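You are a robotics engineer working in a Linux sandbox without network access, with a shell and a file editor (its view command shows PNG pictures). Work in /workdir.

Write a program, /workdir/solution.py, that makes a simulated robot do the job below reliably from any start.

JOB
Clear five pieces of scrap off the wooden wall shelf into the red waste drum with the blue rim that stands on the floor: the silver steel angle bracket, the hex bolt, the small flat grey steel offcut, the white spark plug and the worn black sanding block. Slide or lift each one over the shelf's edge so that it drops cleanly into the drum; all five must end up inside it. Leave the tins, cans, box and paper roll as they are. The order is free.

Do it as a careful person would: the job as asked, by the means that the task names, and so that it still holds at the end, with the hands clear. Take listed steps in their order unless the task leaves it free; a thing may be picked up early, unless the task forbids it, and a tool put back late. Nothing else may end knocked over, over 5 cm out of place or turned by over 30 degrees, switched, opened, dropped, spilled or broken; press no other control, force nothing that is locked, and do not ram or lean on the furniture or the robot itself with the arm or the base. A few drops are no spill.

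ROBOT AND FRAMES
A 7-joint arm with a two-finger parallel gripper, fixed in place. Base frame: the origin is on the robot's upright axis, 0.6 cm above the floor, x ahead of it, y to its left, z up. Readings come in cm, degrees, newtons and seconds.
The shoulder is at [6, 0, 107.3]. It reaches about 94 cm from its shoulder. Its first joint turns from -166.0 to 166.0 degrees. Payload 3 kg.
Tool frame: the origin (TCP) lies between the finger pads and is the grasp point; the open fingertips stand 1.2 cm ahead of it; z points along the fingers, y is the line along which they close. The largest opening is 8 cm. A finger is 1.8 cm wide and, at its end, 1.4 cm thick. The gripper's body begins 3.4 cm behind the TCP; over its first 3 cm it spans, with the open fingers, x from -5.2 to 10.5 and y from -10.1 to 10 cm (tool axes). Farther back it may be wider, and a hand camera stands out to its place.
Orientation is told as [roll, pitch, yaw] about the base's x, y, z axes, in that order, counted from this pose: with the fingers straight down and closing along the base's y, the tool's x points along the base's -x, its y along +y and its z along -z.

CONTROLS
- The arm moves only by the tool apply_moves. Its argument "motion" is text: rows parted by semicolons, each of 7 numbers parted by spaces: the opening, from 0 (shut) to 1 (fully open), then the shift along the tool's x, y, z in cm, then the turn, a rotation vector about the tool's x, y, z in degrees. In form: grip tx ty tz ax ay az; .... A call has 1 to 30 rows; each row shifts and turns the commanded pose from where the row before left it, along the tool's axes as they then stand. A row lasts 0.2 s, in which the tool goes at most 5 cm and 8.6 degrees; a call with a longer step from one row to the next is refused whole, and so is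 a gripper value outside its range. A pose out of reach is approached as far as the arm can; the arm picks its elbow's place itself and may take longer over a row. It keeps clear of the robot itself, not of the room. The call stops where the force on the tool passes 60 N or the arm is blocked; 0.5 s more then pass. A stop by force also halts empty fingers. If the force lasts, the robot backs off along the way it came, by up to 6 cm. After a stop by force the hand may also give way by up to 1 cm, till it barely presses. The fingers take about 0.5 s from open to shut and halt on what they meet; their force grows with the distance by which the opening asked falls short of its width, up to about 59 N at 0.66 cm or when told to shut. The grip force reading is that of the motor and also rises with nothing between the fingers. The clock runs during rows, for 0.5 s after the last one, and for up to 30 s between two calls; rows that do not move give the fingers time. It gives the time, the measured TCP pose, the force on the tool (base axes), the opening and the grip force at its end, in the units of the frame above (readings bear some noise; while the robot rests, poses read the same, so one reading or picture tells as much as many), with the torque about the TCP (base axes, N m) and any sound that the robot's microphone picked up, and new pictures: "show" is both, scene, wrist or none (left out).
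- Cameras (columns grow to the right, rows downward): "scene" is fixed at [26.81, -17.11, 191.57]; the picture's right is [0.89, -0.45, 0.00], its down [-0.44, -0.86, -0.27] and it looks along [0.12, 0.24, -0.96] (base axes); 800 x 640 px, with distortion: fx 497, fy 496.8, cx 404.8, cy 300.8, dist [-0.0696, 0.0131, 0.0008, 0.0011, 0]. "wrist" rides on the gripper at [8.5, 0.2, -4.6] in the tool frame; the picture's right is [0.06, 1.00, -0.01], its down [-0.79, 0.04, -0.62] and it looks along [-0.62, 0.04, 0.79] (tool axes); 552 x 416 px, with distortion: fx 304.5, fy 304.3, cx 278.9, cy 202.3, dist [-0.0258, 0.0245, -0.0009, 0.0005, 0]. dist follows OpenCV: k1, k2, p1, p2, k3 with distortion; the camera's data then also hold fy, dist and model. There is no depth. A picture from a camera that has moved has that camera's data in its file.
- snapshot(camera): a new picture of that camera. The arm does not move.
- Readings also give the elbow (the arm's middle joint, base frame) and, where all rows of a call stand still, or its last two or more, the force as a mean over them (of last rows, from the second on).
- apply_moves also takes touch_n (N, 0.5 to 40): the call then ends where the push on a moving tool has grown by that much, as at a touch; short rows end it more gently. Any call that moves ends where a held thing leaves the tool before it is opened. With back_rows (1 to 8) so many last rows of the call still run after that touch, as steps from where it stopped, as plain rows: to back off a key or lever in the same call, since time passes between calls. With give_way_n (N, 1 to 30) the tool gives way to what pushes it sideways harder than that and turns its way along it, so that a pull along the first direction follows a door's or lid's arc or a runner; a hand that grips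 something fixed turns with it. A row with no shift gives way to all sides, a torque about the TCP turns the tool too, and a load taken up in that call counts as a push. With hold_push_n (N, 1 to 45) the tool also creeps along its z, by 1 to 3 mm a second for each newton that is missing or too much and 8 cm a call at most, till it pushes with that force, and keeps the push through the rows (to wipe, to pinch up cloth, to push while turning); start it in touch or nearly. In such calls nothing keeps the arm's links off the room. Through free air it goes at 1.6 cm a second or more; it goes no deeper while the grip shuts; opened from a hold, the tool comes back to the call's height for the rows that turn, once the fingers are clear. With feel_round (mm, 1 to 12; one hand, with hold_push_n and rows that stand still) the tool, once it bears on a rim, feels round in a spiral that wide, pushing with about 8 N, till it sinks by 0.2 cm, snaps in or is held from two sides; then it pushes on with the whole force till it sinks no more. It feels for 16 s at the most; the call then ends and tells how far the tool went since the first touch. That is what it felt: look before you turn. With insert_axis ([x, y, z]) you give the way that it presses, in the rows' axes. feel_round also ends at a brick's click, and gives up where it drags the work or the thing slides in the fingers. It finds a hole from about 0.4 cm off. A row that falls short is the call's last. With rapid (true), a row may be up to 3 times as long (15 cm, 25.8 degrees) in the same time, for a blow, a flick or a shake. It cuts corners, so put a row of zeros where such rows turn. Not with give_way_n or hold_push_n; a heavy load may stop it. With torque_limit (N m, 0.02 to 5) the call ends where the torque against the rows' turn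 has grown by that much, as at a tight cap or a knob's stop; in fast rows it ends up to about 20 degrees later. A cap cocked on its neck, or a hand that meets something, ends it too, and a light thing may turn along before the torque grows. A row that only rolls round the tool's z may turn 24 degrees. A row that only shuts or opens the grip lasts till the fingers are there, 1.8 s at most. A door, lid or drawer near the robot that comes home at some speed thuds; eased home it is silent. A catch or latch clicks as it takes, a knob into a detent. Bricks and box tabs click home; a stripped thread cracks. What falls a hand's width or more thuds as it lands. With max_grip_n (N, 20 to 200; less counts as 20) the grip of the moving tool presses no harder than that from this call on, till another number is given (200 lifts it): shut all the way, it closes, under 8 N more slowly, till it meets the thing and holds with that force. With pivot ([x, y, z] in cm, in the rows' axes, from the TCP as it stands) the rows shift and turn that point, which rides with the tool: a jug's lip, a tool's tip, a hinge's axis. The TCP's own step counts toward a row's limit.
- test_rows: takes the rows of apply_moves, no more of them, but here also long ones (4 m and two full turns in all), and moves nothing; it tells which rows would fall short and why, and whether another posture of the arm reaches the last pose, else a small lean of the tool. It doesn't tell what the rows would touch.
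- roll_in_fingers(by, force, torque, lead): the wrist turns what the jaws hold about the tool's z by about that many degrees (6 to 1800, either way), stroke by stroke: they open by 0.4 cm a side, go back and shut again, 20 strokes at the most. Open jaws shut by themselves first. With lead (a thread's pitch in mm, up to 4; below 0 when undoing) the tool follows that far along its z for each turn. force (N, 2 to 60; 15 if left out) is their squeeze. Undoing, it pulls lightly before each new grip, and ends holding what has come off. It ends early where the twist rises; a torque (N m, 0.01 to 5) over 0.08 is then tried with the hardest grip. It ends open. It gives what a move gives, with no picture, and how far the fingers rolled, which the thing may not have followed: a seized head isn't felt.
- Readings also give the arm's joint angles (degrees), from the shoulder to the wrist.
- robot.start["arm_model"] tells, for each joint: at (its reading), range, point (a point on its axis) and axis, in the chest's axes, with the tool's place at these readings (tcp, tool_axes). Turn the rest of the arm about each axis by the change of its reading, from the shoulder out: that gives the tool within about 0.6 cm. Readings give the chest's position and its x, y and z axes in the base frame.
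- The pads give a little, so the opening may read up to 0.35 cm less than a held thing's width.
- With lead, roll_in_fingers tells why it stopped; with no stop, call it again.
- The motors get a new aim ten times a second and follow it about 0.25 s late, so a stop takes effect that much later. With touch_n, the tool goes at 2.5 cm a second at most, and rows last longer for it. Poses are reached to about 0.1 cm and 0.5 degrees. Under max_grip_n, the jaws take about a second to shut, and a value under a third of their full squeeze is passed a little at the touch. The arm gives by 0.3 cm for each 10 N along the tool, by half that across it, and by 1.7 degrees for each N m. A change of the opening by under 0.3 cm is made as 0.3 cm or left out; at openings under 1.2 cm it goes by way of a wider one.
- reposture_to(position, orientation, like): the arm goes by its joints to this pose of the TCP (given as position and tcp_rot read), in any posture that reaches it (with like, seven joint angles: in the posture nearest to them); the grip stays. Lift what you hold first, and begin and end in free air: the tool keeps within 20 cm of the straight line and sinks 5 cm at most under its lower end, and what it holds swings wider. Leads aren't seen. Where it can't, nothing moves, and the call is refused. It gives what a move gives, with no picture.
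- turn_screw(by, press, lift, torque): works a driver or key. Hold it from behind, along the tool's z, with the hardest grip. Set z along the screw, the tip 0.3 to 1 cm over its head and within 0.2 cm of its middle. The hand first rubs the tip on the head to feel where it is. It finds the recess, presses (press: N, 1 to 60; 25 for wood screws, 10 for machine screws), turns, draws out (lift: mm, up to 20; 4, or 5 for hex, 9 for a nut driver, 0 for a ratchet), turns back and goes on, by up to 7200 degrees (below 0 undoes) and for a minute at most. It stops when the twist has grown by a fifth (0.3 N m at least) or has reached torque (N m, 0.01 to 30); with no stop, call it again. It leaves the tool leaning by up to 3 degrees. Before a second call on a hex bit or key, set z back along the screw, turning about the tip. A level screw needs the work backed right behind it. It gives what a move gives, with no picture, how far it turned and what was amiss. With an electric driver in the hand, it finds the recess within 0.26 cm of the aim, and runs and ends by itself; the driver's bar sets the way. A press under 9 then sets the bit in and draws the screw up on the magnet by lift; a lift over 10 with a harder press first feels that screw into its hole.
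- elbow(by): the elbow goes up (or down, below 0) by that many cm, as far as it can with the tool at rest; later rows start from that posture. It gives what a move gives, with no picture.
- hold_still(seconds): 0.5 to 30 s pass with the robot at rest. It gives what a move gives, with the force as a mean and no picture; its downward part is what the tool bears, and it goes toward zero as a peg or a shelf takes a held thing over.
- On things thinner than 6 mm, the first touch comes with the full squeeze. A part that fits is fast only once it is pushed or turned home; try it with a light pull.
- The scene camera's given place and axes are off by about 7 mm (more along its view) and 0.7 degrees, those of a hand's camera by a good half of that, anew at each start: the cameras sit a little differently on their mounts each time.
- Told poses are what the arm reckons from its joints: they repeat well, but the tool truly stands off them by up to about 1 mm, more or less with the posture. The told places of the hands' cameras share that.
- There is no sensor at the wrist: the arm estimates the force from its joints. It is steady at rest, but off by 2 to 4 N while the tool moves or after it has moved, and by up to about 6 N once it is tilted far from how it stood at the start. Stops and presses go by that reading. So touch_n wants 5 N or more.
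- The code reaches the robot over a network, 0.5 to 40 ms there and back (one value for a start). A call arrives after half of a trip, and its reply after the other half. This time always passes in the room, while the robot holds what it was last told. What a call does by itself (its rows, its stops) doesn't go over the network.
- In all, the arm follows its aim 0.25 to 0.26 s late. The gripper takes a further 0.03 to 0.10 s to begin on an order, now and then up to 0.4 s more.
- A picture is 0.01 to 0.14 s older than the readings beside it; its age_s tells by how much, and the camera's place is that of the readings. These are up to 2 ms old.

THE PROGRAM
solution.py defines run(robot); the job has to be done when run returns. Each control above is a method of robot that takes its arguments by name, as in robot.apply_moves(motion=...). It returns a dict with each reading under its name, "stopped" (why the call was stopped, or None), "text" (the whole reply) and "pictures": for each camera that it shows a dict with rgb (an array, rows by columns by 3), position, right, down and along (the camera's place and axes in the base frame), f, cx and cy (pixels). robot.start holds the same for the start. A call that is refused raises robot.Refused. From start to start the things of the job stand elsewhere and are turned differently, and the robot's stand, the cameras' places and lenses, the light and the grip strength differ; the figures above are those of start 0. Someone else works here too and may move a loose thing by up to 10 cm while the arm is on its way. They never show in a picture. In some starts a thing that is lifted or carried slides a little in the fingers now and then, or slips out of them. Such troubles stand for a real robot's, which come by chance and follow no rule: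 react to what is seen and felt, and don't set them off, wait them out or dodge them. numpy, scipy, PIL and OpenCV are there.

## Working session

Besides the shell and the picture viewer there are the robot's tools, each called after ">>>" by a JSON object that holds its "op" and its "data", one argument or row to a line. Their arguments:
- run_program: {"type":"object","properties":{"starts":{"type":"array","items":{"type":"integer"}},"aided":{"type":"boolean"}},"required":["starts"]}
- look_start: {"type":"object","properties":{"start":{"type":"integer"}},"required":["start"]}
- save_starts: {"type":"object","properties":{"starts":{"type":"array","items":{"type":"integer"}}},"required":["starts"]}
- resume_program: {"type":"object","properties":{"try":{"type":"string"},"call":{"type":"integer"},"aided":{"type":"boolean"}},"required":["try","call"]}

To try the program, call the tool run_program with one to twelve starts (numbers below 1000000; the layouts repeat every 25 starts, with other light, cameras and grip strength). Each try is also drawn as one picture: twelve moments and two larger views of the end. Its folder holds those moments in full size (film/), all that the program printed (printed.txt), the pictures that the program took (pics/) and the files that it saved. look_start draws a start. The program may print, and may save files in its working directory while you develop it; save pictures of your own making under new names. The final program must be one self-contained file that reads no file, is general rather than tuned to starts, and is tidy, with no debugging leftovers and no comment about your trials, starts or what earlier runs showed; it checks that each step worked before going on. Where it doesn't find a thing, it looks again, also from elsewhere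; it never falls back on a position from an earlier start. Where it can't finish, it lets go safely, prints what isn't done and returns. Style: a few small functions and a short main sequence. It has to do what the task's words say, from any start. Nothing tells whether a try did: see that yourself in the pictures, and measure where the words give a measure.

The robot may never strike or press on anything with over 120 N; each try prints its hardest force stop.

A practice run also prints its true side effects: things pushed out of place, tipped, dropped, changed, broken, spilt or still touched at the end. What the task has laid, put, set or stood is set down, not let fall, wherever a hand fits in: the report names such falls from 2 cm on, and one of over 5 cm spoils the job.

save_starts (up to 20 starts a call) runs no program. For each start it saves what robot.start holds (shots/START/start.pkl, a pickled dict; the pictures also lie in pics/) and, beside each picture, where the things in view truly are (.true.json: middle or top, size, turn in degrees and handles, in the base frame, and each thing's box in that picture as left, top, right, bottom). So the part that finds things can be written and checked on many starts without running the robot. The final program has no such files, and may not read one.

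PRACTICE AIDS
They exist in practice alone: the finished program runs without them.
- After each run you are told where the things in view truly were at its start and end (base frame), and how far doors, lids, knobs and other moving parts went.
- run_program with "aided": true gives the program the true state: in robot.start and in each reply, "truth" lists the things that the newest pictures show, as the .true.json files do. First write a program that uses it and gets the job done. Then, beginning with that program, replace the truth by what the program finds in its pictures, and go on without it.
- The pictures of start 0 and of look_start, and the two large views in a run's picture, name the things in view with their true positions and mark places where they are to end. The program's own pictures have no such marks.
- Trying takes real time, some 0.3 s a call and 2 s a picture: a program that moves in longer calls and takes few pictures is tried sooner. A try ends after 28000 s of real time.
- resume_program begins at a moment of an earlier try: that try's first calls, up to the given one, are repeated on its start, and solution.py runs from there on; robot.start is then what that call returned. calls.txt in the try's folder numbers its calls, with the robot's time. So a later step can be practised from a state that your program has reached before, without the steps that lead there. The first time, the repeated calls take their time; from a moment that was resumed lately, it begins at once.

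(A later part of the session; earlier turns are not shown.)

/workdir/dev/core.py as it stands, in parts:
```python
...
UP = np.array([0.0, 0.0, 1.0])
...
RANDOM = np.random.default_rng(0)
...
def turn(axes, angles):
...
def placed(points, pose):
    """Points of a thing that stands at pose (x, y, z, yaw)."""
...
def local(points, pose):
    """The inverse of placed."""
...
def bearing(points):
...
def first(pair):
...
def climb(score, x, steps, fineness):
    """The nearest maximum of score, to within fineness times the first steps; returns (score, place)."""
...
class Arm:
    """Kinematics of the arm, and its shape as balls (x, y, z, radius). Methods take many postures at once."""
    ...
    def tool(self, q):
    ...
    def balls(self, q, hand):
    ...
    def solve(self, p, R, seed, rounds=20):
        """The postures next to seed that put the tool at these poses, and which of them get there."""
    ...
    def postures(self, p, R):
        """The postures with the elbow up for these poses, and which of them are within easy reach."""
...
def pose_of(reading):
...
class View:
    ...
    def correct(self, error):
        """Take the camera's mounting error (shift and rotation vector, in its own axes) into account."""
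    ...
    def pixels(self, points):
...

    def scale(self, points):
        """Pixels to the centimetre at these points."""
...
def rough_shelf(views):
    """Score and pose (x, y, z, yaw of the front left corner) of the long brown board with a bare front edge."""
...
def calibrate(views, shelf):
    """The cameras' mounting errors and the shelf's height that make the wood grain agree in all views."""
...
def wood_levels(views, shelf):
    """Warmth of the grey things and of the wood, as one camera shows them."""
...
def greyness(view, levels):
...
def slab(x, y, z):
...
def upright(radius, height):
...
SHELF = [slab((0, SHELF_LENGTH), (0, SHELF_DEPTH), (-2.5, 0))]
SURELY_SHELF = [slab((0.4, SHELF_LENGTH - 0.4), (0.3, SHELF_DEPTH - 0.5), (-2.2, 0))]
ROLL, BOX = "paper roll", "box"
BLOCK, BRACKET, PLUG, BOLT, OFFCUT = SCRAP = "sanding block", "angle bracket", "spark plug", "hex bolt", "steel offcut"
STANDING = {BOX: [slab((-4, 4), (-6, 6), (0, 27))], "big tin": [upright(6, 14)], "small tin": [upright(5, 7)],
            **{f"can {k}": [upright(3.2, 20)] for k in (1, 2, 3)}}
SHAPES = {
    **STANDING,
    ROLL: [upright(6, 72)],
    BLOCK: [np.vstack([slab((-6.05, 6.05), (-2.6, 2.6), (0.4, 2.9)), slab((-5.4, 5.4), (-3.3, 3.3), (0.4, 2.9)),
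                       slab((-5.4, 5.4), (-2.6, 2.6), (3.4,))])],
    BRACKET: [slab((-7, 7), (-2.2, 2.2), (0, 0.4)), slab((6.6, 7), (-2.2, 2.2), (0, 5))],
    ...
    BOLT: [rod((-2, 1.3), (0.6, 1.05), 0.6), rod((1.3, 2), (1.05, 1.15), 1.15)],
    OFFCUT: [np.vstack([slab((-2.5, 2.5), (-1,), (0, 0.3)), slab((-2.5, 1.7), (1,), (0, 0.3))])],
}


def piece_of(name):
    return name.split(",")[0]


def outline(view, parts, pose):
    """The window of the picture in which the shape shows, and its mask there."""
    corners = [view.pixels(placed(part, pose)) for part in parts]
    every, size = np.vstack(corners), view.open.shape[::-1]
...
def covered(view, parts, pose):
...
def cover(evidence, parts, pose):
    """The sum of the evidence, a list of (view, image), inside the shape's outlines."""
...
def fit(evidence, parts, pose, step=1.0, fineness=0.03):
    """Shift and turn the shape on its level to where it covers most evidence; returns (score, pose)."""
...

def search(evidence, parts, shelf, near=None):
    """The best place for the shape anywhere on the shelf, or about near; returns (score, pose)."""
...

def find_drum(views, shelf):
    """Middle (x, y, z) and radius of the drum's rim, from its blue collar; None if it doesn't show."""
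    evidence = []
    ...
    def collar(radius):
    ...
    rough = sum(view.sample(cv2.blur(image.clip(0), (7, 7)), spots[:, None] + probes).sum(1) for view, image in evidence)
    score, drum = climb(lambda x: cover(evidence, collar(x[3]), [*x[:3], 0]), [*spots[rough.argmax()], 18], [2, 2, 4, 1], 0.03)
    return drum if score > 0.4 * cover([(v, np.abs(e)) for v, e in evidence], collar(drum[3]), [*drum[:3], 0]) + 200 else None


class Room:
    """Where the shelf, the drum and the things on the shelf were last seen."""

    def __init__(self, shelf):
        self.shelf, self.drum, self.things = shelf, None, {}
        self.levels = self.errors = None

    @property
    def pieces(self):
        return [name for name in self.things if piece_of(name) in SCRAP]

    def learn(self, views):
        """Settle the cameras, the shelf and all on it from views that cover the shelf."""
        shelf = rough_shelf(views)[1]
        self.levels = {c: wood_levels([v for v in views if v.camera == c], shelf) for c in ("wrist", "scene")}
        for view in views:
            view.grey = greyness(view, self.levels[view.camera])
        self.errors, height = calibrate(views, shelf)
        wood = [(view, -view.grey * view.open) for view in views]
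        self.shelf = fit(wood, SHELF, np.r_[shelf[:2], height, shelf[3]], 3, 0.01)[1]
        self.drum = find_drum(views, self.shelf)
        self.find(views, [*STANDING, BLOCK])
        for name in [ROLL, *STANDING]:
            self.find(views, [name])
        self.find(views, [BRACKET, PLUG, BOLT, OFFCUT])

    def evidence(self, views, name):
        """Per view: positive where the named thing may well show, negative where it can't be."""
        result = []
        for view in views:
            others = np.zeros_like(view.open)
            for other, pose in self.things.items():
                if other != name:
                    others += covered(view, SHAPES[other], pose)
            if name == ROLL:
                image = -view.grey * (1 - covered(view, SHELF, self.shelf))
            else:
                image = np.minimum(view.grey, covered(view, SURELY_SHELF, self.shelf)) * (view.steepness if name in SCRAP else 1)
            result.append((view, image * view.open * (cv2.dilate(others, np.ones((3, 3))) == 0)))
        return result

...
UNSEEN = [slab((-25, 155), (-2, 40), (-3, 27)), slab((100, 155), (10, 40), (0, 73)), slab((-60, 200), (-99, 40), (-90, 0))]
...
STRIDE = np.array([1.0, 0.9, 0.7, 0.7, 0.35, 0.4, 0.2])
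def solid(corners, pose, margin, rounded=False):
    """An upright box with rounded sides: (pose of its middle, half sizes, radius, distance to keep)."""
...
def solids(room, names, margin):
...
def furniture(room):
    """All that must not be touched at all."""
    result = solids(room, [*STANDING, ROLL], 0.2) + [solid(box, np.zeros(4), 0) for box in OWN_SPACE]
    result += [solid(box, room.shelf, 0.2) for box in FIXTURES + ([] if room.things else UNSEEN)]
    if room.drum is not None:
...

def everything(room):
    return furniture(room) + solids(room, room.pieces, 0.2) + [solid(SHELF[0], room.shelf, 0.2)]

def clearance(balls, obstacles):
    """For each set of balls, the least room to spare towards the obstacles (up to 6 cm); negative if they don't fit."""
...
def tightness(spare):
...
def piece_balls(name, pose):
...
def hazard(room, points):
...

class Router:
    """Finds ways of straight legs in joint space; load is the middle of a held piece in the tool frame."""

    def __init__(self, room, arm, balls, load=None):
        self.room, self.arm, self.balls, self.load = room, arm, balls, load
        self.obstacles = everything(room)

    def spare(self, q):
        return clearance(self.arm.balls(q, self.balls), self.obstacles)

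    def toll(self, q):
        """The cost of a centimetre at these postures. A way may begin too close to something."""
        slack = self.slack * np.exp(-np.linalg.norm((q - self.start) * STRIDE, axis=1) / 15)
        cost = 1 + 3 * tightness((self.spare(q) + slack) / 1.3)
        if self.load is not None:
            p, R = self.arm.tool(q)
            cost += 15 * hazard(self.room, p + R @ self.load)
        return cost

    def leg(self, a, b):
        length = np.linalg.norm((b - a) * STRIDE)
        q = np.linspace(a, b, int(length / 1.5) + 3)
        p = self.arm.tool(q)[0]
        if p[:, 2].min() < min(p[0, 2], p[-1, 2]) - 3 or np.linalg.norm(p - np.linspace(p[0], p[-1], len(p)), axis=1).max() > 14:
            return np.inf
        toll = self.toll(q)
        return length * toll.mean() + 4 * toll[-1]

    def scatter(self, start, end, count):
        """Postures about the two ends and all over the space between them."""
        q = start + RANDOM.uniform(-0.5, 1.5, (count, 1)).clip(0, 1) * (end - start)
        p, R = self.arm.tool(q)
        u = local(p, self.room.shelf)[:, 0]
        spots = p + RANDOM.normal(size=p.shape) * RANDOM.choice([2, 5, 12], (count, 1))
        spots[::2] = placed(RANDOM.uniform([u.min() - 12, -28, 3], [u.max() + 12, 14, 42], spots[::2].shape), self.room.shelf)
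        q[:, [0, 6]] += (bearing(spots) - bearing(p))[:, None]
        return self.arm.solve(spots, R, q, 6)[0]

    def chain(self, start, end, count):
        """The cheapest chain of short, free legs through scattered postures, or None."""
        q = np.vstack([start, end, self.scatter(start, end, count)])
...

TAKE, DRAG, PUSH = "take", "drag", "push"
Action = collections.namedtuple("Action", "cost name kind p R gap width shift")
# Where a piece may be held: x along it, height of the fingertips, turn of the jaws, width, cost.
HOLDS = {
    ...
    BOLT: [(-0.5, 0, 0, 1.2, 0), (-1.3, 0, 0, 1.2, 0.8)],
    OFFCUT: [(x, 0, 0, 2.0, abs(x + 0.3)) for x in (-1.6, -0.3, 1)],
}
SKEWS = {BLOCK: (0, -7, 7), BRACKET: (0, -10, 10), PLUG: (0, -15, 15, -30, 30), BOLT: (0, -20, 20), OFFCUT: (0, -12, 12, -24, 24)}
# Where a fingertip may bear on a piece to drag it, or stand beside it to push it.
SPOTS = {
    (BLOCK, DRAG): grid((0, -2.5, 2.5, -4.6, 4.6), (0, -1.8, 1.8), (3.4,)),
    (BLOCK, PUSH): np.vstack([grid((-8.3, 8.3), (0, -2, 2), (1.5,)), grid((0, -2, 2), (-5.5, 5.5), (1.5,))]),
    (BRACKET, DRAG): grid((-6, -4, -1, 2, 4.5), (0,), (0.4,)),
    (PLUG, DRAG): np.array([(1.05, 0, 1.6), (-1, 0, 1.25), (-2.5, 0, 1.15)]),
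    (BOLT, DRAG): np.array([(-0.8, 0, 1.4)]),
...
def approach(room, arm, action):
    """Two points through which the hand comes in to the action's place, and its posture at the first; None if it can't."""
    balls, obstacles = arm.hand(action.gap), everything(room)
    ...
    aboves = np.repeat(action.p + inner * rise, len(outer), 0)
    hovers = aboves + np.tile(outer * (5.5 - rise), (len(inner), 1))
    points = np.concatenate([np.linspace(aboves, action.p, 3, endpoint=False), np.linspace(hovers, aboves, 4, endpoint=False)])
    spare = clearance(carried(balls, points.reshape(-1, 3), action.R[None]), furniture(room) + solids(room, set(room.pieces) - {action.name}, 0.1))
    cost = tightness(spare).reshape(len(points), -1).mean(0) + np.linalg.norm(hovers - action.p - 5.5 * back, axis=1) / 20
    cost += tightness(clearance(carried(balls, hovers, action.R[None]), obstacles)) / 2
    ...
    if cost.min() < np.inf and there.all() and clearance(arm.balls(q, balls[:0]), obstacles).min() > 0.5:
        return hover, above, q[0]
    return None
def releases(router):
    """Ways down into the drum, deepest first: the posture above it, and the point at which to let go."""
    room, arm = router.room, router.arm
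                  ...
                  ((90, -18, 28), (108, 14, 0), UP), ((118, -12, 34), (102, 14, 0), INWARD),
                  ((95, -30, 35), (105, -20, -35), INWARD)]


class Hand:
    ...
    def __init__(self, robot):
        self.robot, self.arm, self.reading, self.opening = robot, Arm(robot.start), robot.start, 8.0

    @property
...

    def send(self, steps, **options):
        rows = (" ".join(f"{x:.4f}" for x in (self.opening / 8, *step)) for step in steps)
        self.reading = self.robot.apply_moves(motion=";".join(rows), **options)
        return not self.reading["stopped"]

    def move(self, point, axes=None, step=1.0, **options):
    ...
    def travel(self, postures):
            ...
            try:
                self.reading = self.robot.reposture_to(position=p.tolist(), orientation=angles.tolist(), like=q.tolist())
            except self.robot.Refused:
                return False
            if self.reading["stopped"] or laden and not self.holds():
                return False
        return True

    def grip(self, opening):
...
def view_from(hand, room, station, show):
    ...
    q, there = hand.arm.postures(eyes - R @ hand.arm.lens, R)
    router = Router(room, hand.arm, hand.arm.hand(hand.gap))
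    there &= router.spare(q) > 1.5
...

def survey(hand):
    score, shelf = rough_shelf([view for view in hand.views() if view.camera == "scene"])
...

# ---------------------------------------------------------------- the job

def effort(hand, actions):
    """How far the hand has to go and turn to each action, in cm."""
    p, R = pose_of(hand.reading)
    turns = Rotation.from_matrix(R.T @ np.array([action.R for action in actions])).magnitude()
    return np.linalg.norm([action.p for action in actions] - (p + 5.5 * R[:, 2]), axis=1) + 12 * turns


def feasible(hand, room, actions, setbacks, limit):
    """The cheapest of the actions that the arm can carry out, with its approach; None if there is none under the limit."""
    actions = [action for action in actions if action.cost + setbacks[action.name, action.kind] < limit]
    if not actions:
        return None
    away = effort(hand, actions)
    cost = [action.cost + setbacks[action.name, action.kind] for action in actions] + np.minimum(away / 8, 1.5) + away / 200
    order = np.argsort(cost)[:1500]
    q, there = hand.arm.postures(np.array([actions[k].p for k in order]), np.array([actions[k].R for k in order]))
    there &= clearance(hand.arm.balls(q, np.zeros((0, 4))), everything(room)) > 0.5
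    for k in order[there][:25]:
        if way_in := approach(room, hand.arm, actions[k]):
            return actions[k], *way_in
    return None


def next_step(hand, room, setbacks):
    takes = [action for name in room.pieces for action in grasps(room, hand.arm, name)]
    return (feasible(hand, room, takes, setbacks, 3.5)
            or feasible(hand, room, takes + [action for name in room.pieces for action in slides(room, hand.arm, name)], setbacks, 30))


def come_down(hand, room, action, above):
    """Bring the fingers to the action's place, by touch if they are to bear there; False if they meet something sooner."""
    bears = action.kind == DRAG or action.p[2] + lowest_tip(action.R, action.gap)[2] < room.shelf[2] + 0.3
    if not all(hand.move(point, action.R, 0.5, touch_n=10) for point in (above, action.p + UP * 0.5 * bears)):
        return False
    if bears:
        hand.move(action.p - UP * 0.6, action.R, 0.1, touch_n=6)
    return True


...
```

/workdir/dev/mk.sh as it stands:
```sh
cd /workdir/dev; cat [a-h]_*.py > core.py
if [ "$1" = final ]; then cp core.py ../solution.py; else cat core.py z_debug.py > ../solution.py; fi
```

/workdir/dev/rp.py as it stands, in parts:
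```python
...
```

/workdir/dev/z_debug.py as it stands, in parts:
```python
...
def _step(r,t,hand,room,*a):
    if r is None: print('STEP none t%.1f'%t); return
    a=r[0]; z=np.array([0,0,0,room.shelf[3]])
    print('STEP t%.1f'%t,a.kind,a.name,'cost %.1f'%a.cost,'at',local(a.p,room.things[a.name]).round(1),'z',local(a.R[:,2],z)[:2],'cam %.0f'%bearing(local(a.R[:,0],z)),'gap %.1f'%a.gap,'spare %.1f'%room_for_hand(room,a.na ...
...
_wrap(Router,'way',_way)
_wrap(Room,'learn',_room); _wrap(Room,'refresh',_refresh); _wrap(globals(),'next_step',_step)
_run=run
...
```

View /workdir/pics/sheet.png

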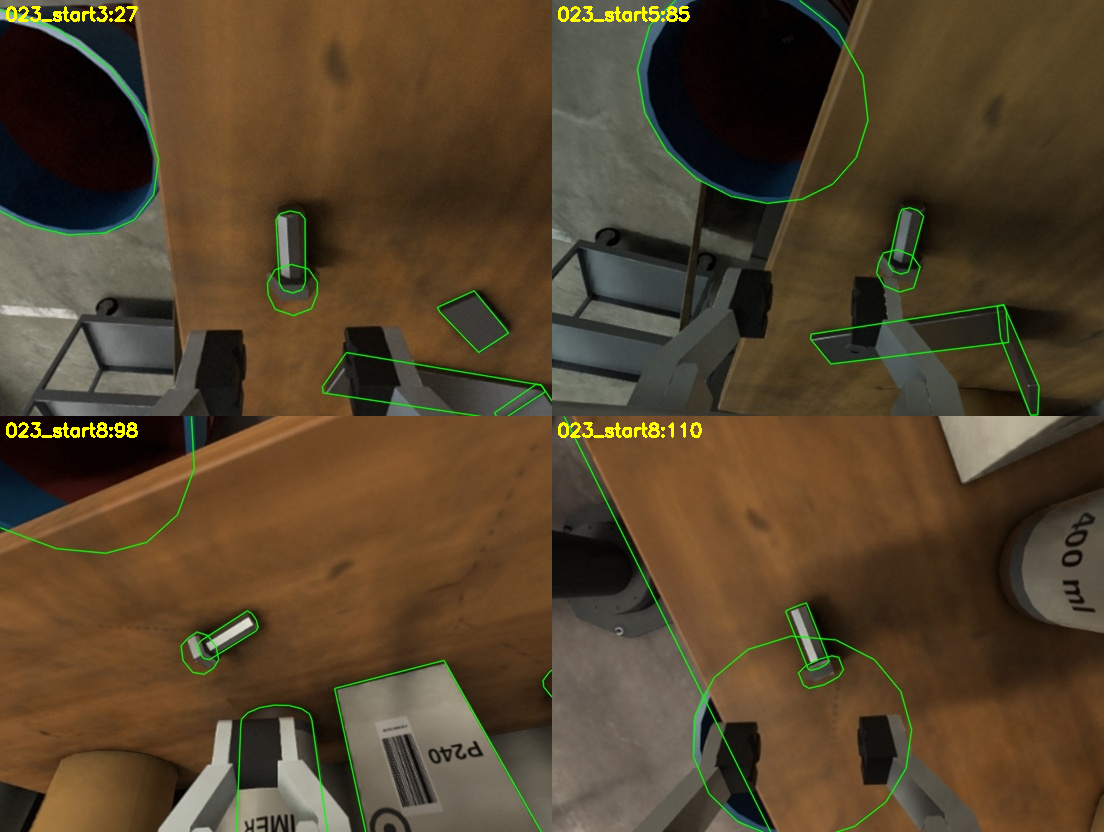

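```bash
cd /workdir/dev; mkdir -p old2; cp [a-h]_*.py z_debug.py old2/; python - <<'E'
import re
def sub(f,a,b):
    s=open(f).read(); assert s.count(a)==1,(f,a,s.count(a)); open(f,'w').write(s.replace(a,b))
def tail(f,a,b):
    s=open(f).read(); assert s.count(a)==1,(f,a); open(f,'w').write(s[:s.index(a)]+b)

sub('c_view.py','''    def scale(self, points):''','''    def corners(self, part):
        """The pixels that span a convex part, cut off where it passes behind the camera."""
        depth = (part - self.origin) @ self.axes[2:].T - 1
        ahead = depth[:, 0] > 0
        if ahead.all():
            return self.pixels(part)
        a, b, da, db = part[ahead, None], part[~ahead], depth[ahead, None], depth[~ahead]
        return self.pixels(np.vstack([part[ahead], *(a + (b - a) * da / (da - db))])) if ahead.any() else np.full((1, 2), -9.0)

    def scale(self, points):''')
sub('d_things.py','view.pixels(placed(part, pose))','view.corners(placed(part, pose))')
sub('d_things.py','''(1,), (0, 0.3))])],
}''','''(1,), (0, 0.3))])],
    BLOCK + ", on its side": [slab((-6.05, 6.05), (-1.7, 1.7), (0, 6.6))],
    BRACKET + ", on its left": [slab((-7, 7), (-0.2, 0.2), (0, 4.4)), slab((6.6, 7), (0, 4.8), (0, 4.4))],
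    BRACKET + ", on its right": [slab((-7, 7), (-0.2, 0.2), (0, 4.4)), slab((6.6, 7), (-4.8, 0), (0, 4.4))],
    BRACKET + ", on its end": [slab((-0.2, 0.2), (-2.2, 2.2), (0, 14)), slab((0, 4.8), (-2.2, 2.2), (0, 0.4))],
    BRACKET + ", upside down": [np.vstack([slab(foot, (-2.2, 2.2), (0,)), slab((5.4, 5.8), (-2.2, 2.2), (4.3, 4.6))])
                                for foot in ((-7.4, -7), (7, 7.4))],
    BOLT + ", on its head": [upright(1.15, 0.7), upright(0.6, 4)],
}''')
sub('d_things.py','''def search(evidence, parts, shelf, near=None):''','''def search(evidence, parts, shelf, near=None):''')
sub('d_things.py','''def find_drum(views, shelf):
    """Middle (x, y, z) and radius of the drum's rim, from its blue collar; None if it doesn't show."""''',
'''def find_drum(views, shelf, known=None):
    """Middle (x, y, z) and radius of the drum's blue rim, None if it doesn't show; a known drum keeps its size."""''')
sub('d_things.py','''    score, drum = climb(lambda x: cover(evidence, collar(x[3]), [*x[:3], 0]), [*spots[rough.argmax()], 18], [2, 2, 4, 1], 0.03)
''','''    guess, steps = ([*spots[rough.argmax()], 18], [2, 2, 4, 1]) if known is None else (known, [3, 3, 0, 0])
    score, drum = climb(lambda x: cover(evidence, collar(x[3]), [*x[:3], 0]), guess, steps, 0.03)
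''')
tail('d_things.py','class Room:','''class Room:
    """Where the shelf, the drum and the things on the shelf were last seen, and which pieces are still to go."""

    def __init__(self, shelf):
        self.shelf, self.drum, self.things, self.left = shelf, None, {}, list(SCRAP)
        self.levels, self.errors, self.surveyed = {}, {}, False

    @property
    def pieces(self):
        return [name for name in self.things if piece_of(name) in SCRAP]

    @property
    def missing(self):
        return [piece for piece in self.left if piece not in map(piece_of, self.things)]

    def learn(self, views):
        """Settle the cameras, the shelf and all on it from views that cover the shelf."""
        shelf = rough_shelf(views)[1]
        self.levels = {c: wood_levels([v for v in views if v.camera == c], shelf) for c in ("wrist", "scene")}
        self.errors, height = calibrate(self.prepare(views), shelf)
        wood = [(view, -view.grey * view.open) for view in views]
        self.shelf = fit(wood, SHELF, np.r_[shelf[:2], height, shelf[3]], 3, 0.01)[1]
        self.drum, self.things = find_drum(views, self.shelf), {}
        self.find(views, [*STANDING, BLOCK])
        for name in [ROLL, *STANDING]:
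            self.find(views, [name])
        self.find(views, self.missing)

    def prepare(self, views):
        for view in views:
            view.correct(self.errors.get(view.camera, np.zeros(6)))
            view.grey = greyness(view, self.levels[view.camera])
        return views

    def evidence(self, views, name):
        """Per view: positive where the named thing may well show, negative where it can't be."""
        result = []
        for view in views:
            others = np.zeros_like(view.open)
            for other, pose in self.things.items():
                if other != name:
                    others += covered(view, SHAPES[other], pose)
            if name == ROLL:
                image = -view.grey * (1 - covered(view, SHELF, self.shelf))
            else:
                image = np.minimum(view.grey, covered(view, SURELY_SHELF, self.shelf))
            if piece_of(name) in SCRAP:
                image *= view.steepness
            result.append((view, image * view.open * (cv2.dilate(others, np.ones((3, 3))) == 0)))
        return result

    def agreement(self, views, name, pose):
        """From 1, the thing shows at this pose, through 0, hidden, to -1, bare wood there."""
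        if pose is None:
            return -1
        evidence = self.evidence(views, name)
        weight = cover([(view, np.abs(image)) for view, image in evidence], SHAPES[name], pose)
        return cover(evidence, SHAPES[name], pose) / (weight + 15)

    def find(self, views, wanted, enough=0.3):
        """Place the wanted things, on whichever face they lie: always that one next which explains most."""
        bounds, fresh = {name: np.inf for name in SHAPES if piece_of(name) in wanted}, {}
        while bounds:
            name = max(bounds, key=bounds.get)
            if name not in fresh:
                score, fresh[name] = search(self.evidence(views, name), SHAPES[name], self.shelf)
                bounds[name] = score if name in wanted else 0.9 * score
            elif self.agreement(views, name, fresh[name]) > enough:
                self.things[name] = fresh[name]
                bounds, fresh = {other: bounds[other] for other in bounds if piece_of(other) != piece_of(name)}, {}
            else:
                del bounds[name]

    def refresh(self, views, target=None):
        """Fit the target anew, and follow the things that no longer show where they were."""
        self.prepare(views)
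        for name, pose in list(self.things.items()):
            gone = self.agreement(views, name, pose) < -0.2
            if gone or name == target:
                evidence = self.evidence(views, name)
                score, close = fit(evidence, SHAPES[name], pose, 0.5)
                pose = max((1.15 * score, close), search(evidence, SHAPES[name], self.shelf, pose), key=first)[1]
                if self.agreement(views, name, pose) > (0.35 if name == target else 0.6):
                    self.things[name] = pose
                elif gone and name in self.pieces:
                    del self.things[name]

    def drum_stays(self, views):
        """Whether the drum still stands where it stood; if not, it is followed."""
        drum = find_drum(self.prepare(views), self.shelf, self.drum)
        if drum is None or np.linalg.norm(drum - self.drum) < 2.5:
            return True
        self.drum = drum
        return False


''')

# ---- router
sub('e_route.py','([] if room.things else UNSEEN)','([] if room.surveyed else UNSEEN)')
sub('e_route.py','''def everything(room):
    return furniture(room) + solids(room, room.pieces, 0.2) + [solid(SHELF[0], room.shelf, 0.2)]''',
'''def everything(room, held=None):
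    return furniture(room) + solids(room, set(room.pieces) - {held}, 0.2) + [solid(SHELF[0], room.shelf, 0.2)]''')
tail('e_route.py','class Router:','''class Router:
    """Finds ways of straight legs in joint space for the hand at the given gaps, empty or with a grasp's piece."""

    def __init__(self, room, arm, gaps, grasp=None):
        self.room, self.arm, self.obstacles = room, arm, everything(room, grasp and grasp.name)
        self.balls = np.unique(np.vstack([arm.hand(gap) for gap in gaps]), axis=0)
        self.load, self.start, self.slack = None, None, 0
        if grasp:
            piece = piece_balls(grasp.name, room.things[grasp.name])
            piece[:, :3] = (piece[:, :3] - grasp.p) @ grasp.R
            self.balls, self.load = np.vstack([self.balls, piece]), piece[:, :3].mean(0)

    def spare(self, q):
        return clearance(self.arm.balls(q, self.balls), self.obstacles)

    def toll(self, q):
        """The cost of a centimetre at these postures. A way may begin too close to something."""
        slack = self.slack * np.exp(-np.linalg.norm((q - self.start) * STRIDE, axis=1) / 15)
        cost = 1 + 5 * tightness((self.spare(q) + slack) / 1.1)
        if self.load is not None:
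            p, R = self.arm.tool(q)
            cost += 15 * hazard(self.room, p + R @ self.load)
        return cost

    def legs(self, a, b):
        """The costs of going straight from the postures a to the postures b, and of halting there."""
        length = np.linalg.norm((b - a) * STRIDE, axis=1)
        q = np.linspace(a, b, int(length.max() / 1.5) + 3).reshape(-1, 7)
        p, toll = self.arm.tool(q)[0].reshape(-1, len(length), 3), self.toll(q).reshape(-1, len(length))
        dips = p[:, :, 2].min(0) < p[[0, -1], :, 2].min(0) - 3
        strays = np.linalg.norm(p - np.linspace(p[0], p[-1], len(p)), axis=2).max(0) > 14
        return np.where(dips | strays, np.inf, (length + 0.1) * toll.mean(0) + 4 * toll[-1])

    def scatter(self, start, end, count):
        """Postures about the two ends and all over the space between them."""
        q = start + RANDOM.uniform(-0.5, 1.5, (count, 1)).clip(0, 1) * (end - start)
        p, R = self.arm.tool(q)
        u = local(p, self.room.shelf)[:, 0]
        spots = p + RANDOM.normal(size=p.shape) * RANDOM.choice([2, 5, 12], (count, 1))
        spots[::2] = placed(RANDOM.uniform([u.min() - 12, -28, 3], [u.max() + 12, 14, 42], spots[::2].shape), self.room.shelf)
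        q[:, [0, 6]] += (bearing(spots) - bearing(p))[:, None]
        return self.arm.solve(spots, R, q, 6)[0]

    def chain(self, start, end, count):
        """The cheapest chain of short, free legs through scattered postures, or None."""
        q = np.vstack([start, end, self.scatter(start, end, count)])
        toll = self.toll(q)
        free = np.isfinite(toll)
        if not free[:2].all() or free.sum() < 20:
            return None
        q, toll = q[free], toll[free]
        apart, near = KDTree(q * STRIDE).query(q * STRIDE, 16)
        graph = csr_matrix(((apart * (toll[:, None] + toll[near]) / 2 + 0.01).ravel(), near.ravel(), np.arange(0, near.size + 1, 16)))
        graph = graph.maximum(graph.T)
        for _ in range(40):
            before, path = dijkstra(graph, indices=1, return_predecessors=True)[1], np.array([0])
            while before[path[-1]] >= 0:
                path = np.append(path, before[path[-1]])
            if len(path) == 1:
                break
            blocked = np.flatnonzero(self.legs(q[path[:-1]], q[path[1:]]) == np.inf)
            if not len(blocked):
                return q[path]
            graph[path[blocked], path[blocked + 1]] = graph[path[blocked + 1], path[blocked]] = np.inf
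        return None

    def straighten(self, q):
        """The chain without the corners that it is better off without."""
        costs, chains = [0], [[0]]
        for k in range(1, len(q)):
            total = costs + self.legs(q[:k], q[k])
            costs.append(total.min())
            chains.append(chains[total.argmin() if total.min() < np.inf else -1] + [k])
        return q[chains[-1]]

    def polish(self, q):
        """The chain with a corner more in each leg, and each corner moved to where it serves best."""
        q = np.vstack([np.stack([q[:-1], (q[:-1] + q[1:]) / 2], 1).reshape(-1, 7), q[-1]])
        for spread, k in itertools.product((6, 4, 2), range(1, len(q) - 1)):
            shifts, twists = RANDOM.normal(size=(2, 40, 3)) * np.linspace(0, spread, 40)[:, None]
            p, R = self.arm.tool(q[k:k + 1])
            trials = self.arm.solve(p + shifts, Rotation.from_rotvec(twists, degrees=True).as_matrix() @ R, q[k], 3)[0]
            q[k] = trials[np.argmin(self.legs(q[k - 1], trials) + self.legs(trials, q[k + 1]))]
        return q

    def way(self, start, end):
        """The postures to go through, or None."""
        self.start, self.slack = start, max(0, 0.2 - self.spare(start[None])[0])
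        for count in (3000, 9000):
            q = self.chain(start, end, count)
            if q is not None:
                for _ in range(0 if self.load is None else 2):
                    q = self.polish(self.straighten(q))
                return list(self.straighten(q)[1:])
        return None


''')

sub('f_plan.py','''for x in (-1.6, -0.3, 1)],
}
SKEWS''','''for x in (-1.6, -0.3, 1)],
    BLOCK + ", on its side": [(x, 3.6, 0, 3.4, abs(x) / 3) for x in (0, -2, 2, -4, 4)],
    BRACKET + ", on its left": [(x, 2, 0, 0.4, abs(x - 1.7) / 3) for x in (-5.8, -3, -1, 1.7, 4)],
    BRACKET + ", on its right": [(x, 2, 0, 0.4, abs(x - 1.7) / 3) for x in (-5.8, -3, -1, 1.7, 4)],
    BRACKET + ", on its end": [(0, 11, 90, 0.4, 0), (0, 11, 0, 4.4, 1)],
    BRACKET + ", upside down": [(x, 1 + x / 3, 0, 4.4, abs(x - 1.7) / 3) for x in (-3, -1, 1.7, 4)],
    BOLT + ", on its head": [(0, 1.6, across, 1.2, 0) for across in range(0, 180, 30)],
}
SKEWS''')
sub('f_plan.py','''Action = collections.namedtuple("Action", "cost name kind p R gap width shift")
''','''Action = collections.namedtuple("Action", "cost name kind p R gap width shift hover above posture", defaults=[None] * 3)
''')
sub('f_plan.py','''    """Two points through which the hand comes in to the action's place, and its posture at the first; None if it can't."""''',
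'''    """The action with the two points through which the hand comes in and the posture at the first; None if it can't."""''')
sub('f_plan.py','''        return hover, above, q[0]''','''        return action._replace(hover=hover, above=above, posture=q[0])''')
sub('f_plan.py','''    """Ways down into the drum, deepest first: the posture above it, and the point at which to let go."""''',
'''    """Ways down into the drum, as (cost, posture above it, point at which to let go); the deeper, the cheaper."""''')
s=open('f_plan.py').read().rstrip()+'''


def plan_carry(room, arm, grasp, start):
    """The way from the posture to above the drum, and the point at which to let go; None if there is none."""
    router = Router(room, arm, [grasp.width], grasp)
    for _, gate, point in sorted(releases(router), key=lambda option: option[0] + abs(option[1][6] - start[6]) / 150)[:3]:
        if way := router.way(start, gate):
            return way, point
    return None


'''
open('f_plan.py','w').write(s)

sub('g_hand.py','''                  ((95, -30, 35), (105, -20, -35), INWARD)]
''','''                  ((95, -30, 35), (105, -20, -35), INWARD)]
SPARE_STATIONS = [((u, 6, 42), (u, 22, 0), INWARD) for u in (105, 80, 55, 30)] + [((70, -30, 25), (95, -20, -35), UP)]
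''')
sub('g_hand.py','''        self.robot, self.arm, self.reading, self.opening = robot, Arm(robot.start), robot.start, 8.0
''','''        self.robot, self.arm, self.reading = robot, Arm(robot.start), robot.start
        self.opening, self.thuds = 8.0, 0
''')
sub('g_hand.py','''    def send(self, steps, **options):
        rows = (" ".join(f"{x:.4f}" for x in (self.opening / 8, *step)) for step in steps)
        self.reading = self.robot.apply_moves(motion=";".join(rows), **options)
        return not self.reading["stopped"]
''','''    def call(self, control, **arguments):
        """Whether the call ran to its end."""
        try:
            self.reading = control(**arguments)
        except self.robot.Refused:
            return False
        self.thuds += "thud" in str(self.reading.get("heard"))
        return not self.reading["stopped"]

    def send(self, steps, **options):
        rows = (" ".join(f"{x:.4f}" for x in (self.opening / 8, *step)) for step in steps)
        return self.call(self.robot.apply_moves, motion=";".join(rows), **options)
''')
sub('g_hand.py','''            try:
                self.reading = self.robot.reposture_to(position=p.tolist(), orientation=angles.tolist(), like=q.tolist())
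            except self.robot.Refused:
                return False
            if self.reading["stopped"] or laden and not self.holds():
                return False
''','''            arrived = self.call(self.robot.reposture_to, position=p.tolist(), orientation=angles.tolist(), like=q.tolist())
            if not arrived or laden != self.holds():
                return False
''')
sub('g_hand.py','Router(room, hand.arm, hand.arm.hand(hand.gap))','Router(room, hand.arm, [hand.gap])')
tail('g_hand.py','def survey(hand):','''def locate_shelf(hand):
    """The shelf's rough pose in the scene camera, with the arm drawn aside if it hides too much; None if it doesn't show."""
    views = [view for view in hand.views() if view.camera == "scene"]
    for swing, enough in ((0, 0.5), (35, 0.5), (-70, 0.35)):
        if swing:
            hand.move(turn("z", bearing(hand.position) + swing) @ [36, 0, 126], step=3, touch_n=15)
            views += hand.look("scene")
        score, shelf = rough_shelf(views)
        if score > enough:
            return shelf
    return None


def survey(hand):
    """Look the room over from well above the shelf; None if the shelf or the drum isn't found."""
    room = Room(locate_shelf(hand))
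    if room.shelf is None:
        return None
    hand.move(hand.position + UP * max(0, room.shelf[2] + 31 - hand.position[2]), step=2, show="both")
    views = hand.views() + tour(hand, room, MIDDLE_STATIONS)
    room.shelf = rough_shelf(views)[1]
    for stations in (OUTER_STATIONS, SPARE_STATIONS):
        views += tour(hand, room, stations)
        room.learn(views)
        if room.drum is not None and not room.missing and {ROLL, *STANDING} <= set(room.things):
            break
    room.surveyed = True
    return None if room.drum is None else room


def seek(hand, room):
    """Look for the missing pieces from ever more stations, the nearest first."""
    here, views = local(hand.position, room.shelf), []
    stations = sorted(MIDDLE_STATIONS + OUTER_STATIONS[:-1] + SPARE_STATIONS[:-1], key=lambda station: abs(station[1][0] - here[0]))
    while room.missing and stations:
        views += tour(hand, room, [stations.pop(0), stations.pop(0)])
        if views:
            room.refresh(views)
            room.find(views, room.missing, 0.55 if stations else 0.4)


''')
open('h_main.py','w').write('''# ---------------------------------------------------------------- the job

def apart(actions, p, R):
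    """How far the tool has to go and turn from the pose to each of the actions, in cm."""
    turns = Rotation.from_matrix(R.T @ np.array([action.R for action in actions])).magnitude()
    return np.linalg.norm([action.p for action in actions] - p, axis=1) + 12 * turns


def choose(hand, room, actions, tried, limit):
    """The best action that the arm can carry out, rather one close at hand, rather none like those tried; or None."""
    if not actions:
        return None
    cost = np.array([action.cost for action in actions])
    for weight, old in tried:
        alike = np.array([(action.name, action.kind) == (old.name, old.kind) for action in actions])
        cost += weight * alike * (1 + 2 * np.exp(-apart(actions, old.p, old.R) / 6))
    p, R = pose_of(hand.reading)
    away = apart(actions, p + HOVER * R[:, 2], R)
    order = np.argsort(cost + np.minimum(away / 8, 1.5) + away / 200)[:1500]
    q, there = hand.arm.postures(np.array([actions[k].p for k in order]), np.array([actions[k].R for k in order]))
    there &= (cost[order] < limit) & (clearance(hand.arm.balls(q, np.zeros((0, 4))), everything(room)) > 0.5)
    return next(filter(None, (approach(room, hand.arm, actions[k]) for k in order[there][:40])), None)


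def next_action(hand, room, tried):
    """An easy grasp if there is one; else the best of the harder grasps and of the slides that make them easier."""
    takes = [action for name in room.pieces for action in grasps(room, hand.arm, name)]
    return (choose(hand, room, takes, tried, 3.5)
            or choose(hand, room, takes + [action for name in room.pieces for action in slides(room, hand.arm, name)], tried, 30))


def is_ready(hand, action):
    p, R = pose_of(hand.reading)
    return apart([action], p + action.p - action.hover, R)[0] < 4.5


def get_ready(hand, room, action):
    """Bring the hand over the piece and look at it from there."""
    arrived = hand.travel(Router(room, hand.arm, [hand.gap, action.gap]).way(hand.posture, action.posture))
    if arrived:
        hand.grip(action.gap)
    room.refresh(hand.look(), action.name if arrived else None)
    return arrived


def come_down(hand, room, action):
    """Bring the fingers to the action's place, by touch if they are to bear there; False if they meet something sooner."""
    bears = action.kind == DRAG or action.p[2] + lowest_tip(action.R, action.gap)[2] < room.shelf[2] + 0.3
    hand.opening = action.gap
    if not all(hand.move(point, action.R, 0.5, touch_n=10) for point in (action.hover, action.above, action.p + UP * 0.5 * bears)):
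        return False
    if bears:
        hand.move(action.p - UP * 0.6, action.R, 0.1, touch_n=6)
    return True


def back_out(hand, action):
    hand.grip(action.gap)
    if hand.position[2] < action.above[2]:
        hand.move(action.above)
    hand.move(action.hover)


def slide(hand, room, action):
    """Draw the piece out to where it is easier to take; True if it came along."""
    before = room.things[action.name]
    if come_down(hand, room, action):
        if action.kind == DRAG:
            hand.move(hand.position - UP * 0.3)
        hand.move(hand.position + action.shift, step=0.5, touch_n=20)
        gone = (hand.position - action.p) * [1, 1, 0]
        room.things[action.name] = before + np.r_[gone, 0]
        end = action._replace(p=action.p + gone, above=action.above + gone, hover=action.above + gone, shift=np.zeros(3))
        back_out(hand, approach(room, hand.arm, end) or end)
    else:
        back_out(hand, action)
    room.refresh(hand.look(), action.name)
    return np.linalg.norm((room.things.get(action.name, before) - before)[:2]) > np.linalg.norm(action.shift) / 3


def pick_up(hand, room, action):
    """Whether the piece is in the fingers and off the shelf."""
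    if not come_down(hand, room, action):
        return False
    hand.grip(0)
    return action.width / 2 < hand.gap < action.gap - 0.3 and hand.move(action.above) and hand.holds()


def carry(hand, room, action, plan):
    """Bring the held piece into the drum and let go there; it is set back on the shelf if no way gets it there."""
    lifted = hand.posture
    for _ in range(3):
        if plan and hand.travel(plan[0]) and room.drum_stays(hand.look()):
            gate = hand.position
            hand.move(plan[1], touch_n=12)
            hand.grip(8)
            hand.move(gate, step=3)
        if not hand.holds():
            hand.grip(action.gap)
            return
        plan = plan_carry(room, hand.arm, action, hand.posture)
    if any(hand.travel(Router(room, hand.arm, [action.width], action).way(hand.posture, lifted)) for _ in range(3)):
        hand.move(action.p, touch_n=6)
        back_out(hand, action)


def discard(hand, room, action):
    """Take the piece and drop it into the drum; True if it was heard to land there, else it counts as missing."""
    plan = plan_carry(room, hand.arm, action, hand.arm.solve(action.above[None], action.R[None], hand.posture)[0][0])
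    if plan is None:
        return False
    thuds = hand.thuds
    if pick_up(hand, room, action):
        carry(hand, room, action, plan)
    else:
        back_out(hand, action)
    del room.things[action.name]
    landed = hand.thuds > thuds and not hand.holds() and over_drum(room, hand.position)
    if landed:
        room.left.remove(piece_of(action.name))
    return landed


def clear_shelf(hand, room):
    tried, given_up = [], room.missing
    for _ in range(70):
        if room.missing != given_up:
            seek(hand, room)
            given_up = room.missing
        action = next_action(hand, room, tried)
        if action is None or hand.holds():
            return
        step = get_ready if not is_ready(hand, action) else discard if action.kind == TAKE else slide
        if not step(hand, room, action):
            tried.append((1.2, action))
        elif step is slide:
            tried.append((0.2, action))


def run(robot):
    hand = Hand(robot)
    room = survey(hand)
    if room is None:
        print("Not done: the shelf or the drum was not found, so nothing was touched.")
        return
    clear_shelf(hand, room)
    view_from(hand, room, MIDDLE_STATIONS[1], "none")
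    if room.left:
        print("Not done: not known to be in the drum:", ", ".join(room.left))
''')
sub('f_plan.py','''TAKE, DRAG, PUSH = "take", "drag", "push"
''','''TAKE, DRAG, PUSH = "take", "drag", "push"
HOVER = 5.5
''')
sub('f_plan.py','(5.5 - rise)','(HOVER - rise)')
sub('f_plan.py','- 5.5 * back','- HOVER * back')
sub('e_route.py','''class Router:''','''def over_drum(room, point):
    _, v, w = local(point, room.shelf)
    return (v < -5 or w < 0) and np.linalg.norm(point[:2] - room.drum[:2]) < room.drum[3] - 2


class Router:''')
sub('z_debug.py','''    a=r[0]; z=''','''    a=r; z=''')
sub('z_debug.py',"_wrap(globals(),'next_step',_step)","""_wrap(globals(),'next_action',_step)
def _drum(r,t,views,shelf,known=None):
    if known is not None:
        print('REFRESH drum',None if r is None else (r-known)[:2])
        if r is not None and np.linalg.norm(r-known)>2.5: print('! drum moved',(r-known)[:2])
        for v in views:
            if v.camera=='wrist': cv2.imwrite('fit_%03d.jpg'%_D['n'],_draw(v,_D['room']))
_wrap(globals(),'find_drum',_drum)
def _seek(r,t,hand,room): print('! seek ended c%d'%_D['n'],{n:tuple(local(room.things[n][:3],room.shelf)[:2].round(1).tolist()) for n in room.pieces},'missing',room.missing); _D['was']=dict(room.things); _D['rooms'].append((_D['n'],pickle.dumps(room.__dict__)))
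_wrap(globals(),'seek',_seek)
for _k in ('get_ready','discard','slide'): _wrap(globals(),_k,lambda r,t,h,room,a,_k=_k: r or print('! failed c%d'%_D['n'],_k,a.kind,a.name))""")
E
sh mk.sh; cat > t13.py <<'E'
import sys,pickle,time
from core import *
import core
np.set_printoptions(suppress=True, precision=2, linewidth=200)
def hz(ro,W):
    q=np.vstack([np.linspace(a,b,30) for a,b in zip(W,W[1:])]); p,R=ro.arm.tool(q); P=p+R@ro.load; d=np.linalg.norm(np.diff(P,axis=0),axis=1)
    u,v,w=local(P[1:],ro.room.shelf).T; fl=(v<0)&(np.linalg.norm(P[1:,:2]-ro.room.drum[:2],axis=1)>ro.room.drum[3]-2)
    return 'hz %.0f floor %.0f of %.0f spare %.1f'%(d@hazard(ro.room,P[1:]),d@fl,d.sum(),clearance(ro.arm.balls(q,ro.balls),furniture(ro.room)).min())
for S in sys.argv[1:]:
    hand,room,T=pickle.load(open(f'rooms/{S}.pkl','rb')); room.surveyed=True
    print('== start',S,'drum',local(room.drum[:3],room.shelf),room.drum[3].round(1))
    for name in room.pieces:
        g=grasps(room,hand.arm,name)
        a=choose(hand,room,g,[],30)
        s='%-14s at %s n=%d '%(name,local(room.things[name][:3],room.shelf)[:2],len(g))
        if a:
            s+='take %.1f'%a.cost; t3=time.process_time()
            q=hand.arm.solve(a.above[None],a.R[None],a.posture)[0][0]
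            pl=plan_carry(room,hand.arm,a,q); t4=time.process_time()
            s+=' carry %s z %s t=%.1f %s'%(pl and len(pl[0]),pl and round(pl[1][2]-room.drum[2]),t4-t3,pl and hz(Router(room,hand.arm,[a.width],a),[q,*pl[0]]))
        if not a or a.cost>3.5:
            t=time.process_time(); sl=slides(room,hand.arm,name); f=choose(hand,room,sl,[],30)
            s+=' | slides %d %s'%(len(sl), f and '%s %.1f %d'%(f.kind,f.cost,f.gap))
        print(s,flush=True)
E
timeout 550 python t13.py 3 12
```

```text
== start 3 drum [110.24 -29.84 -32.64] 18.0
sanding block  at [37.77 27.3 ] n=4  | slides 3837 drag 6.1 0
angle bracket  at [109.68  17.15] n=89 take 3.0 carry 4 z -14 t=1.9 hz 23 floor 16 of 64 spare 2.1
steel offcut   at [102.49  17.06] n=40 take 3.3 carry 4 z -17 t=1.6 hz 22 floor 15 of 67 spare 0.8
spark plug     at [77.08 12.61] n=12 take 5.1 carry 3 z -17 t=1.6 hz 25 floor 17 of 80 spare 3.3 | slides 2442 drag 4.3 8
hex bolt       at [97.31  5.92] n=120 take 0.1 carry 2 z -11 t=1.2 hz 21 floor 17 of 60 spare 3.6
== start 12 drum [109.44 -30.22 -27.97] 17.6
sanding block  at [46.5   6.91] n=111 take 2.8 carry 5 z -14 t=2.7 hz 54 floor 20 of 179 spare 1.1
angle bracket  at [123.     9.21] n=252 take 0.5 carry 4 z -11 t=1.7 hz 24 floor 16 of 72 spare 2.9
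spark plug     at [77.1   3.69] n=229 take 1.3 carry 3 z -14 t=1.9 hz 30 floor 20 of 67 spare 2.5
steel offcut   at [68.69  2.93] n=44 take 4.3 carry 3 z -14 t=2.0 hz 43 floor 29 of 74 spare 0.7 | slides 682 drag 6.7 0
hex bolt       at [96.73  7.25] n=45 take 1.2 carry 3 z -17 t=1.5 hz 22 floor 16 of 58 spare 2.8
```

```bash
cd /workdir/dev; cat > t14.py <<'E'
# false positives / true positives for seek with pairs of stations
from t12 import *
for d,f in surveys():
    if len(sys.argv)>1 and not any(d.endswith('start'+a) for a in sys.argv[1:]): continue
    hand,views,T=get(d,f)
    _,room,_=pickle.load(open(f'rooms/{d[9:]}.pkl','rb')); room.prepare(views)
    W=[v for v in views if v.camera=='wrist']; Sc=[v for v in views if v.camera=='scene']; o=[]
    for k in range(0,len(W)-1,2):
        vs=W[k:k+2]+[Sc[min(k//2,len(Sc)-1)]]; best=(-1,'')
        for name in SHAPES:
            if piece_of(name) in SCRAP and 'left' not in name and 'upside' not in name:
                SHAPES_=SHAPES; real=piece_of(name); pose=room.things.pop(real); 
                import core; core.SHAPES=dict(SHAPES,x=SHAPES[real]); room.things['x']=pose
                sc,p=search(room.evidence(vs,name),SHAPES[name],room.shelf); a=room.agreement(vs,name,p)
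                best=max(best,(round(a,2),name,round(sc),None if p is None else local(p[:3],room.shelf)[:2].round().tolist()),key=first)
                room.things[real]=room.things.pop('x')
        o.append(best)
    print(d,o,flush=True)
E
(timeout 570 python t12.py 1 3 4 5 6 7 8 9 10 > /tmp/a.txt 2>&1 &  timeout 570 python t12.py 2 11 12 13 14 15 17 25 37 > /tmp/b.txt 2>&1; wait); cat /tmp/a.txt /tmp/b.txt
```

```text
004_start3 t17  drum [0.  0.3 1.7 0.7] n=12 | agree 
004_start6 t17  drum [0.1 0.1 1.6 0.9] n=12 | agree bolt 0.64
005_start1 t17 tin 0.6 3 1.6 drum [-0.1  0.2  1.2  1. ] n=12 | agree 
005_start10 t16  drum [-0.1 -0.2  1.6  0.8] n=12 | agree 
005_start4 t18 roll 0.6 drum [0.2 0.2 1.7 0.8] n=12 | agree 
005_start7 t17 3 1.4 roll 0.6 drum [ 0.1 -0.1  1.2  1. ] n=12 | agree fcut 0.58
023_start8 t20  drum [ 0.  -0.2  0.9  1.1] n=12 | agree 
023_start5 t17 tin 0.5 3 1.1 tin 0.6 2 0.6 drum [0.1 0.1 1.7 0.9] n=12 | agree 
023_start3 t18  drum [0.  0.3 1.3 0.8] n=12 | agree 
011_start9 t18 brac 65.4/41 sanding block MISSING drum [0.2 0.2 1.3 0.9] n=12 | agree 
005_start11 t17 3 1.1 drum [0.2 0.1 1.2 0.9] n=12 | agree 
005_start13 t17 3 0.8 roll 0.5 drum [-0.3  0.  -0.1  1.1] n=12 | agree an 3 0.42
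005_start14 t17  drum [0.  0.1 1.  0.9] n=12 | agree 
005_start15 t18 brac 0.6/-0 tin 0.6 roll 0.6 drum [0.5 0.3 2.1 0.7] n=12 | agree 
005_start17 t18 brac 0.7/0 drum [ 0.2 -0.1  1.4  0.9] n=12 | agree cket 0.64
005_start25 t17 3 0.6 drum [0.2 0.4 1.5 0.7] n=12 | agree 
005_start37 t17 2 1.3 tin 0.5 3 0.7 roll 0.6 drum [-0.   0.   1.2  0.9] n=12 | agree 
023_start12 t17 roll 0.5 3 0.5 drum [0.1 0.2 1.4 0.7] n=12 | agree 
011_start2 t19  drum [0.2 0.5 2.  0.7] n=12 | agree 
```

```bash
cd /workdir/dev; (timeout 570 python t14.py 1 3 4 5 6 7 8 9 10 > /tmp/a.txt 2>&1 &  timeout 570 python t14.py 2 11 12 13 14 15 17 25 37 > /tmp/b.txt 2>&1; wait); cat /tmp/a.txt /tmp/b.txt
```

```text
004_start3 [(0.68, 'spark plug', 39, [50.0, 35.0]), (0.63, 'hex bolt', 35, [18.0, 33.0]), (0.67, 'spark plug', 39, [50.0, 35.0])]
004_start6 [(0.27, 'spark plug', 7, [111.0, -0.0]), (0.01, 'spark plug', 0, [79.0, 32.0]), (0.11, 'hex bolt, on its head', 2, [79.0, 33.0])]
005_start1 [(0.28, 'hex bolt', 6, [32.0, 11.0]), (0.42, 'steel offcut', 12, [47.0, 6.0]), (0.22, 'spark plug', 4, [67.0, 35.0])]
005_start10 [(0.35, 'hex bolt', 9, [24.0, 12.0]), (0.41, 'angle bracket, on its end', 14, [56.0, 12.0]), (0.04, 'steel offcut', 1, [18.0, 9.0])]
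005_start4 [(0.39, 'steel offcut', 13, [118.0, -1.0]), (0.09, 'spark plug', 2, [116.0, 37.0]), (0.12, 'steel offcut', 2, [25.0, -1.0])]
005_start7 [(0.63, 'sanding block', 37, [74.0, 32.0]), (0.29, 'spark plug', 6, [48.0, 22.0]), (0.58, 'angle bracket, on its end', 37, [75.0, 28.0])]
023_start8 [(0.0, 'sanding block', 0, [107.0, -15.0]), (0.26, 'spark plug', 6, [101.0, -0.0]), (0.03, 'steel offcut', 1, [34.0, -1.0])]
023_start5 [(0.73, 'sanding block', 42, [23.0, 19.0]), (0.43, 'hex bolt', 13, [25.0, 11.0]), (-0.6, 'steel offcut', -30, [77.0, 6.0])]
023_start3 [(0.62, 'hex bolt', 35, [18.0, 33.0]), (0.63, 'spark plug', 35, [50.0, 35.0]), (0.65, 'spark plug', 39, [50.0, 35.0])]
Traceback (most recent call last):
  File "/workdir/dev/t14.py", line 12, in <module>
    SHAPES_=SHAPES; real=piece_of(name); pose=room.things.pop(real);
                                              ~~~~~~~~~~~~~~~^^^^^^
KeyError: 'sanding block'
005_start11 [(0.49, 'angle bracket, on its right', 25, [46.0, 37.0]), (0.0, 'angle bracket, on its end', 0, [68.0, 17.0]), (0.15, 'hex bolt', 3, [89.0, 32.0])]
005_start13 [(0.21, 'spark plug', 4, [121.0, -0.0]), (0.27, 'steel offcut', 6, [79.0, 23.0]), (0.21, 'hex bolt', 4, [82.0, 24.0])]
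005_start14 [(0.18, 'spark plug', 3, [24.0, 16.0]), (0.1, 'sanding block, on its side', 2, [68.0, 12.0]), (-1, '')]
005_start15 [(0.33, 'steel offcut', 9, [84.0, 31.0]), (0.35, 'steel offcut', 10, [84.0, 31.0]), (0.36, 'steel offcut', 10, [84.0, 31.0])]
005_start17 [(0.2, 'steel offcut', 5, [106.0, -1.0]), (0.0, 'spark plug', 0, [68.0, 9.0]), (0.08, 'steel offcut', 1, [63.0, 10.0])]
005_start25 [(0.03, 'steel offcut', 1, [126.0, -1.0]), (0.14, 'steel offcut', 3, [78.0, 30.0]), (-1, '')]
005_start37 [(0.21, 'angle bracket, on its right', 5, [28.0, 24.0]), (0.19, 'hex bolt, on its head', 4, [101.0, 27.0]), (-1, '')]
023_start12 [(0.15, 'hex bolt', 3, [68.0, 9.0]), (0.19, 'angle bracket', 4, [68.0, 14.0]), (0.07, 'sanding block, on its side', 1, [67.0, 13.0])]
011_start2 [(0.0, 'steel offcut', 0, [81.0, 35.0]), (0.32, 'hex bolt', 8, [25.0, 11.0]), (-0.62, 'hex bolt, on its head', -24, [76.0, 4.0])]
```

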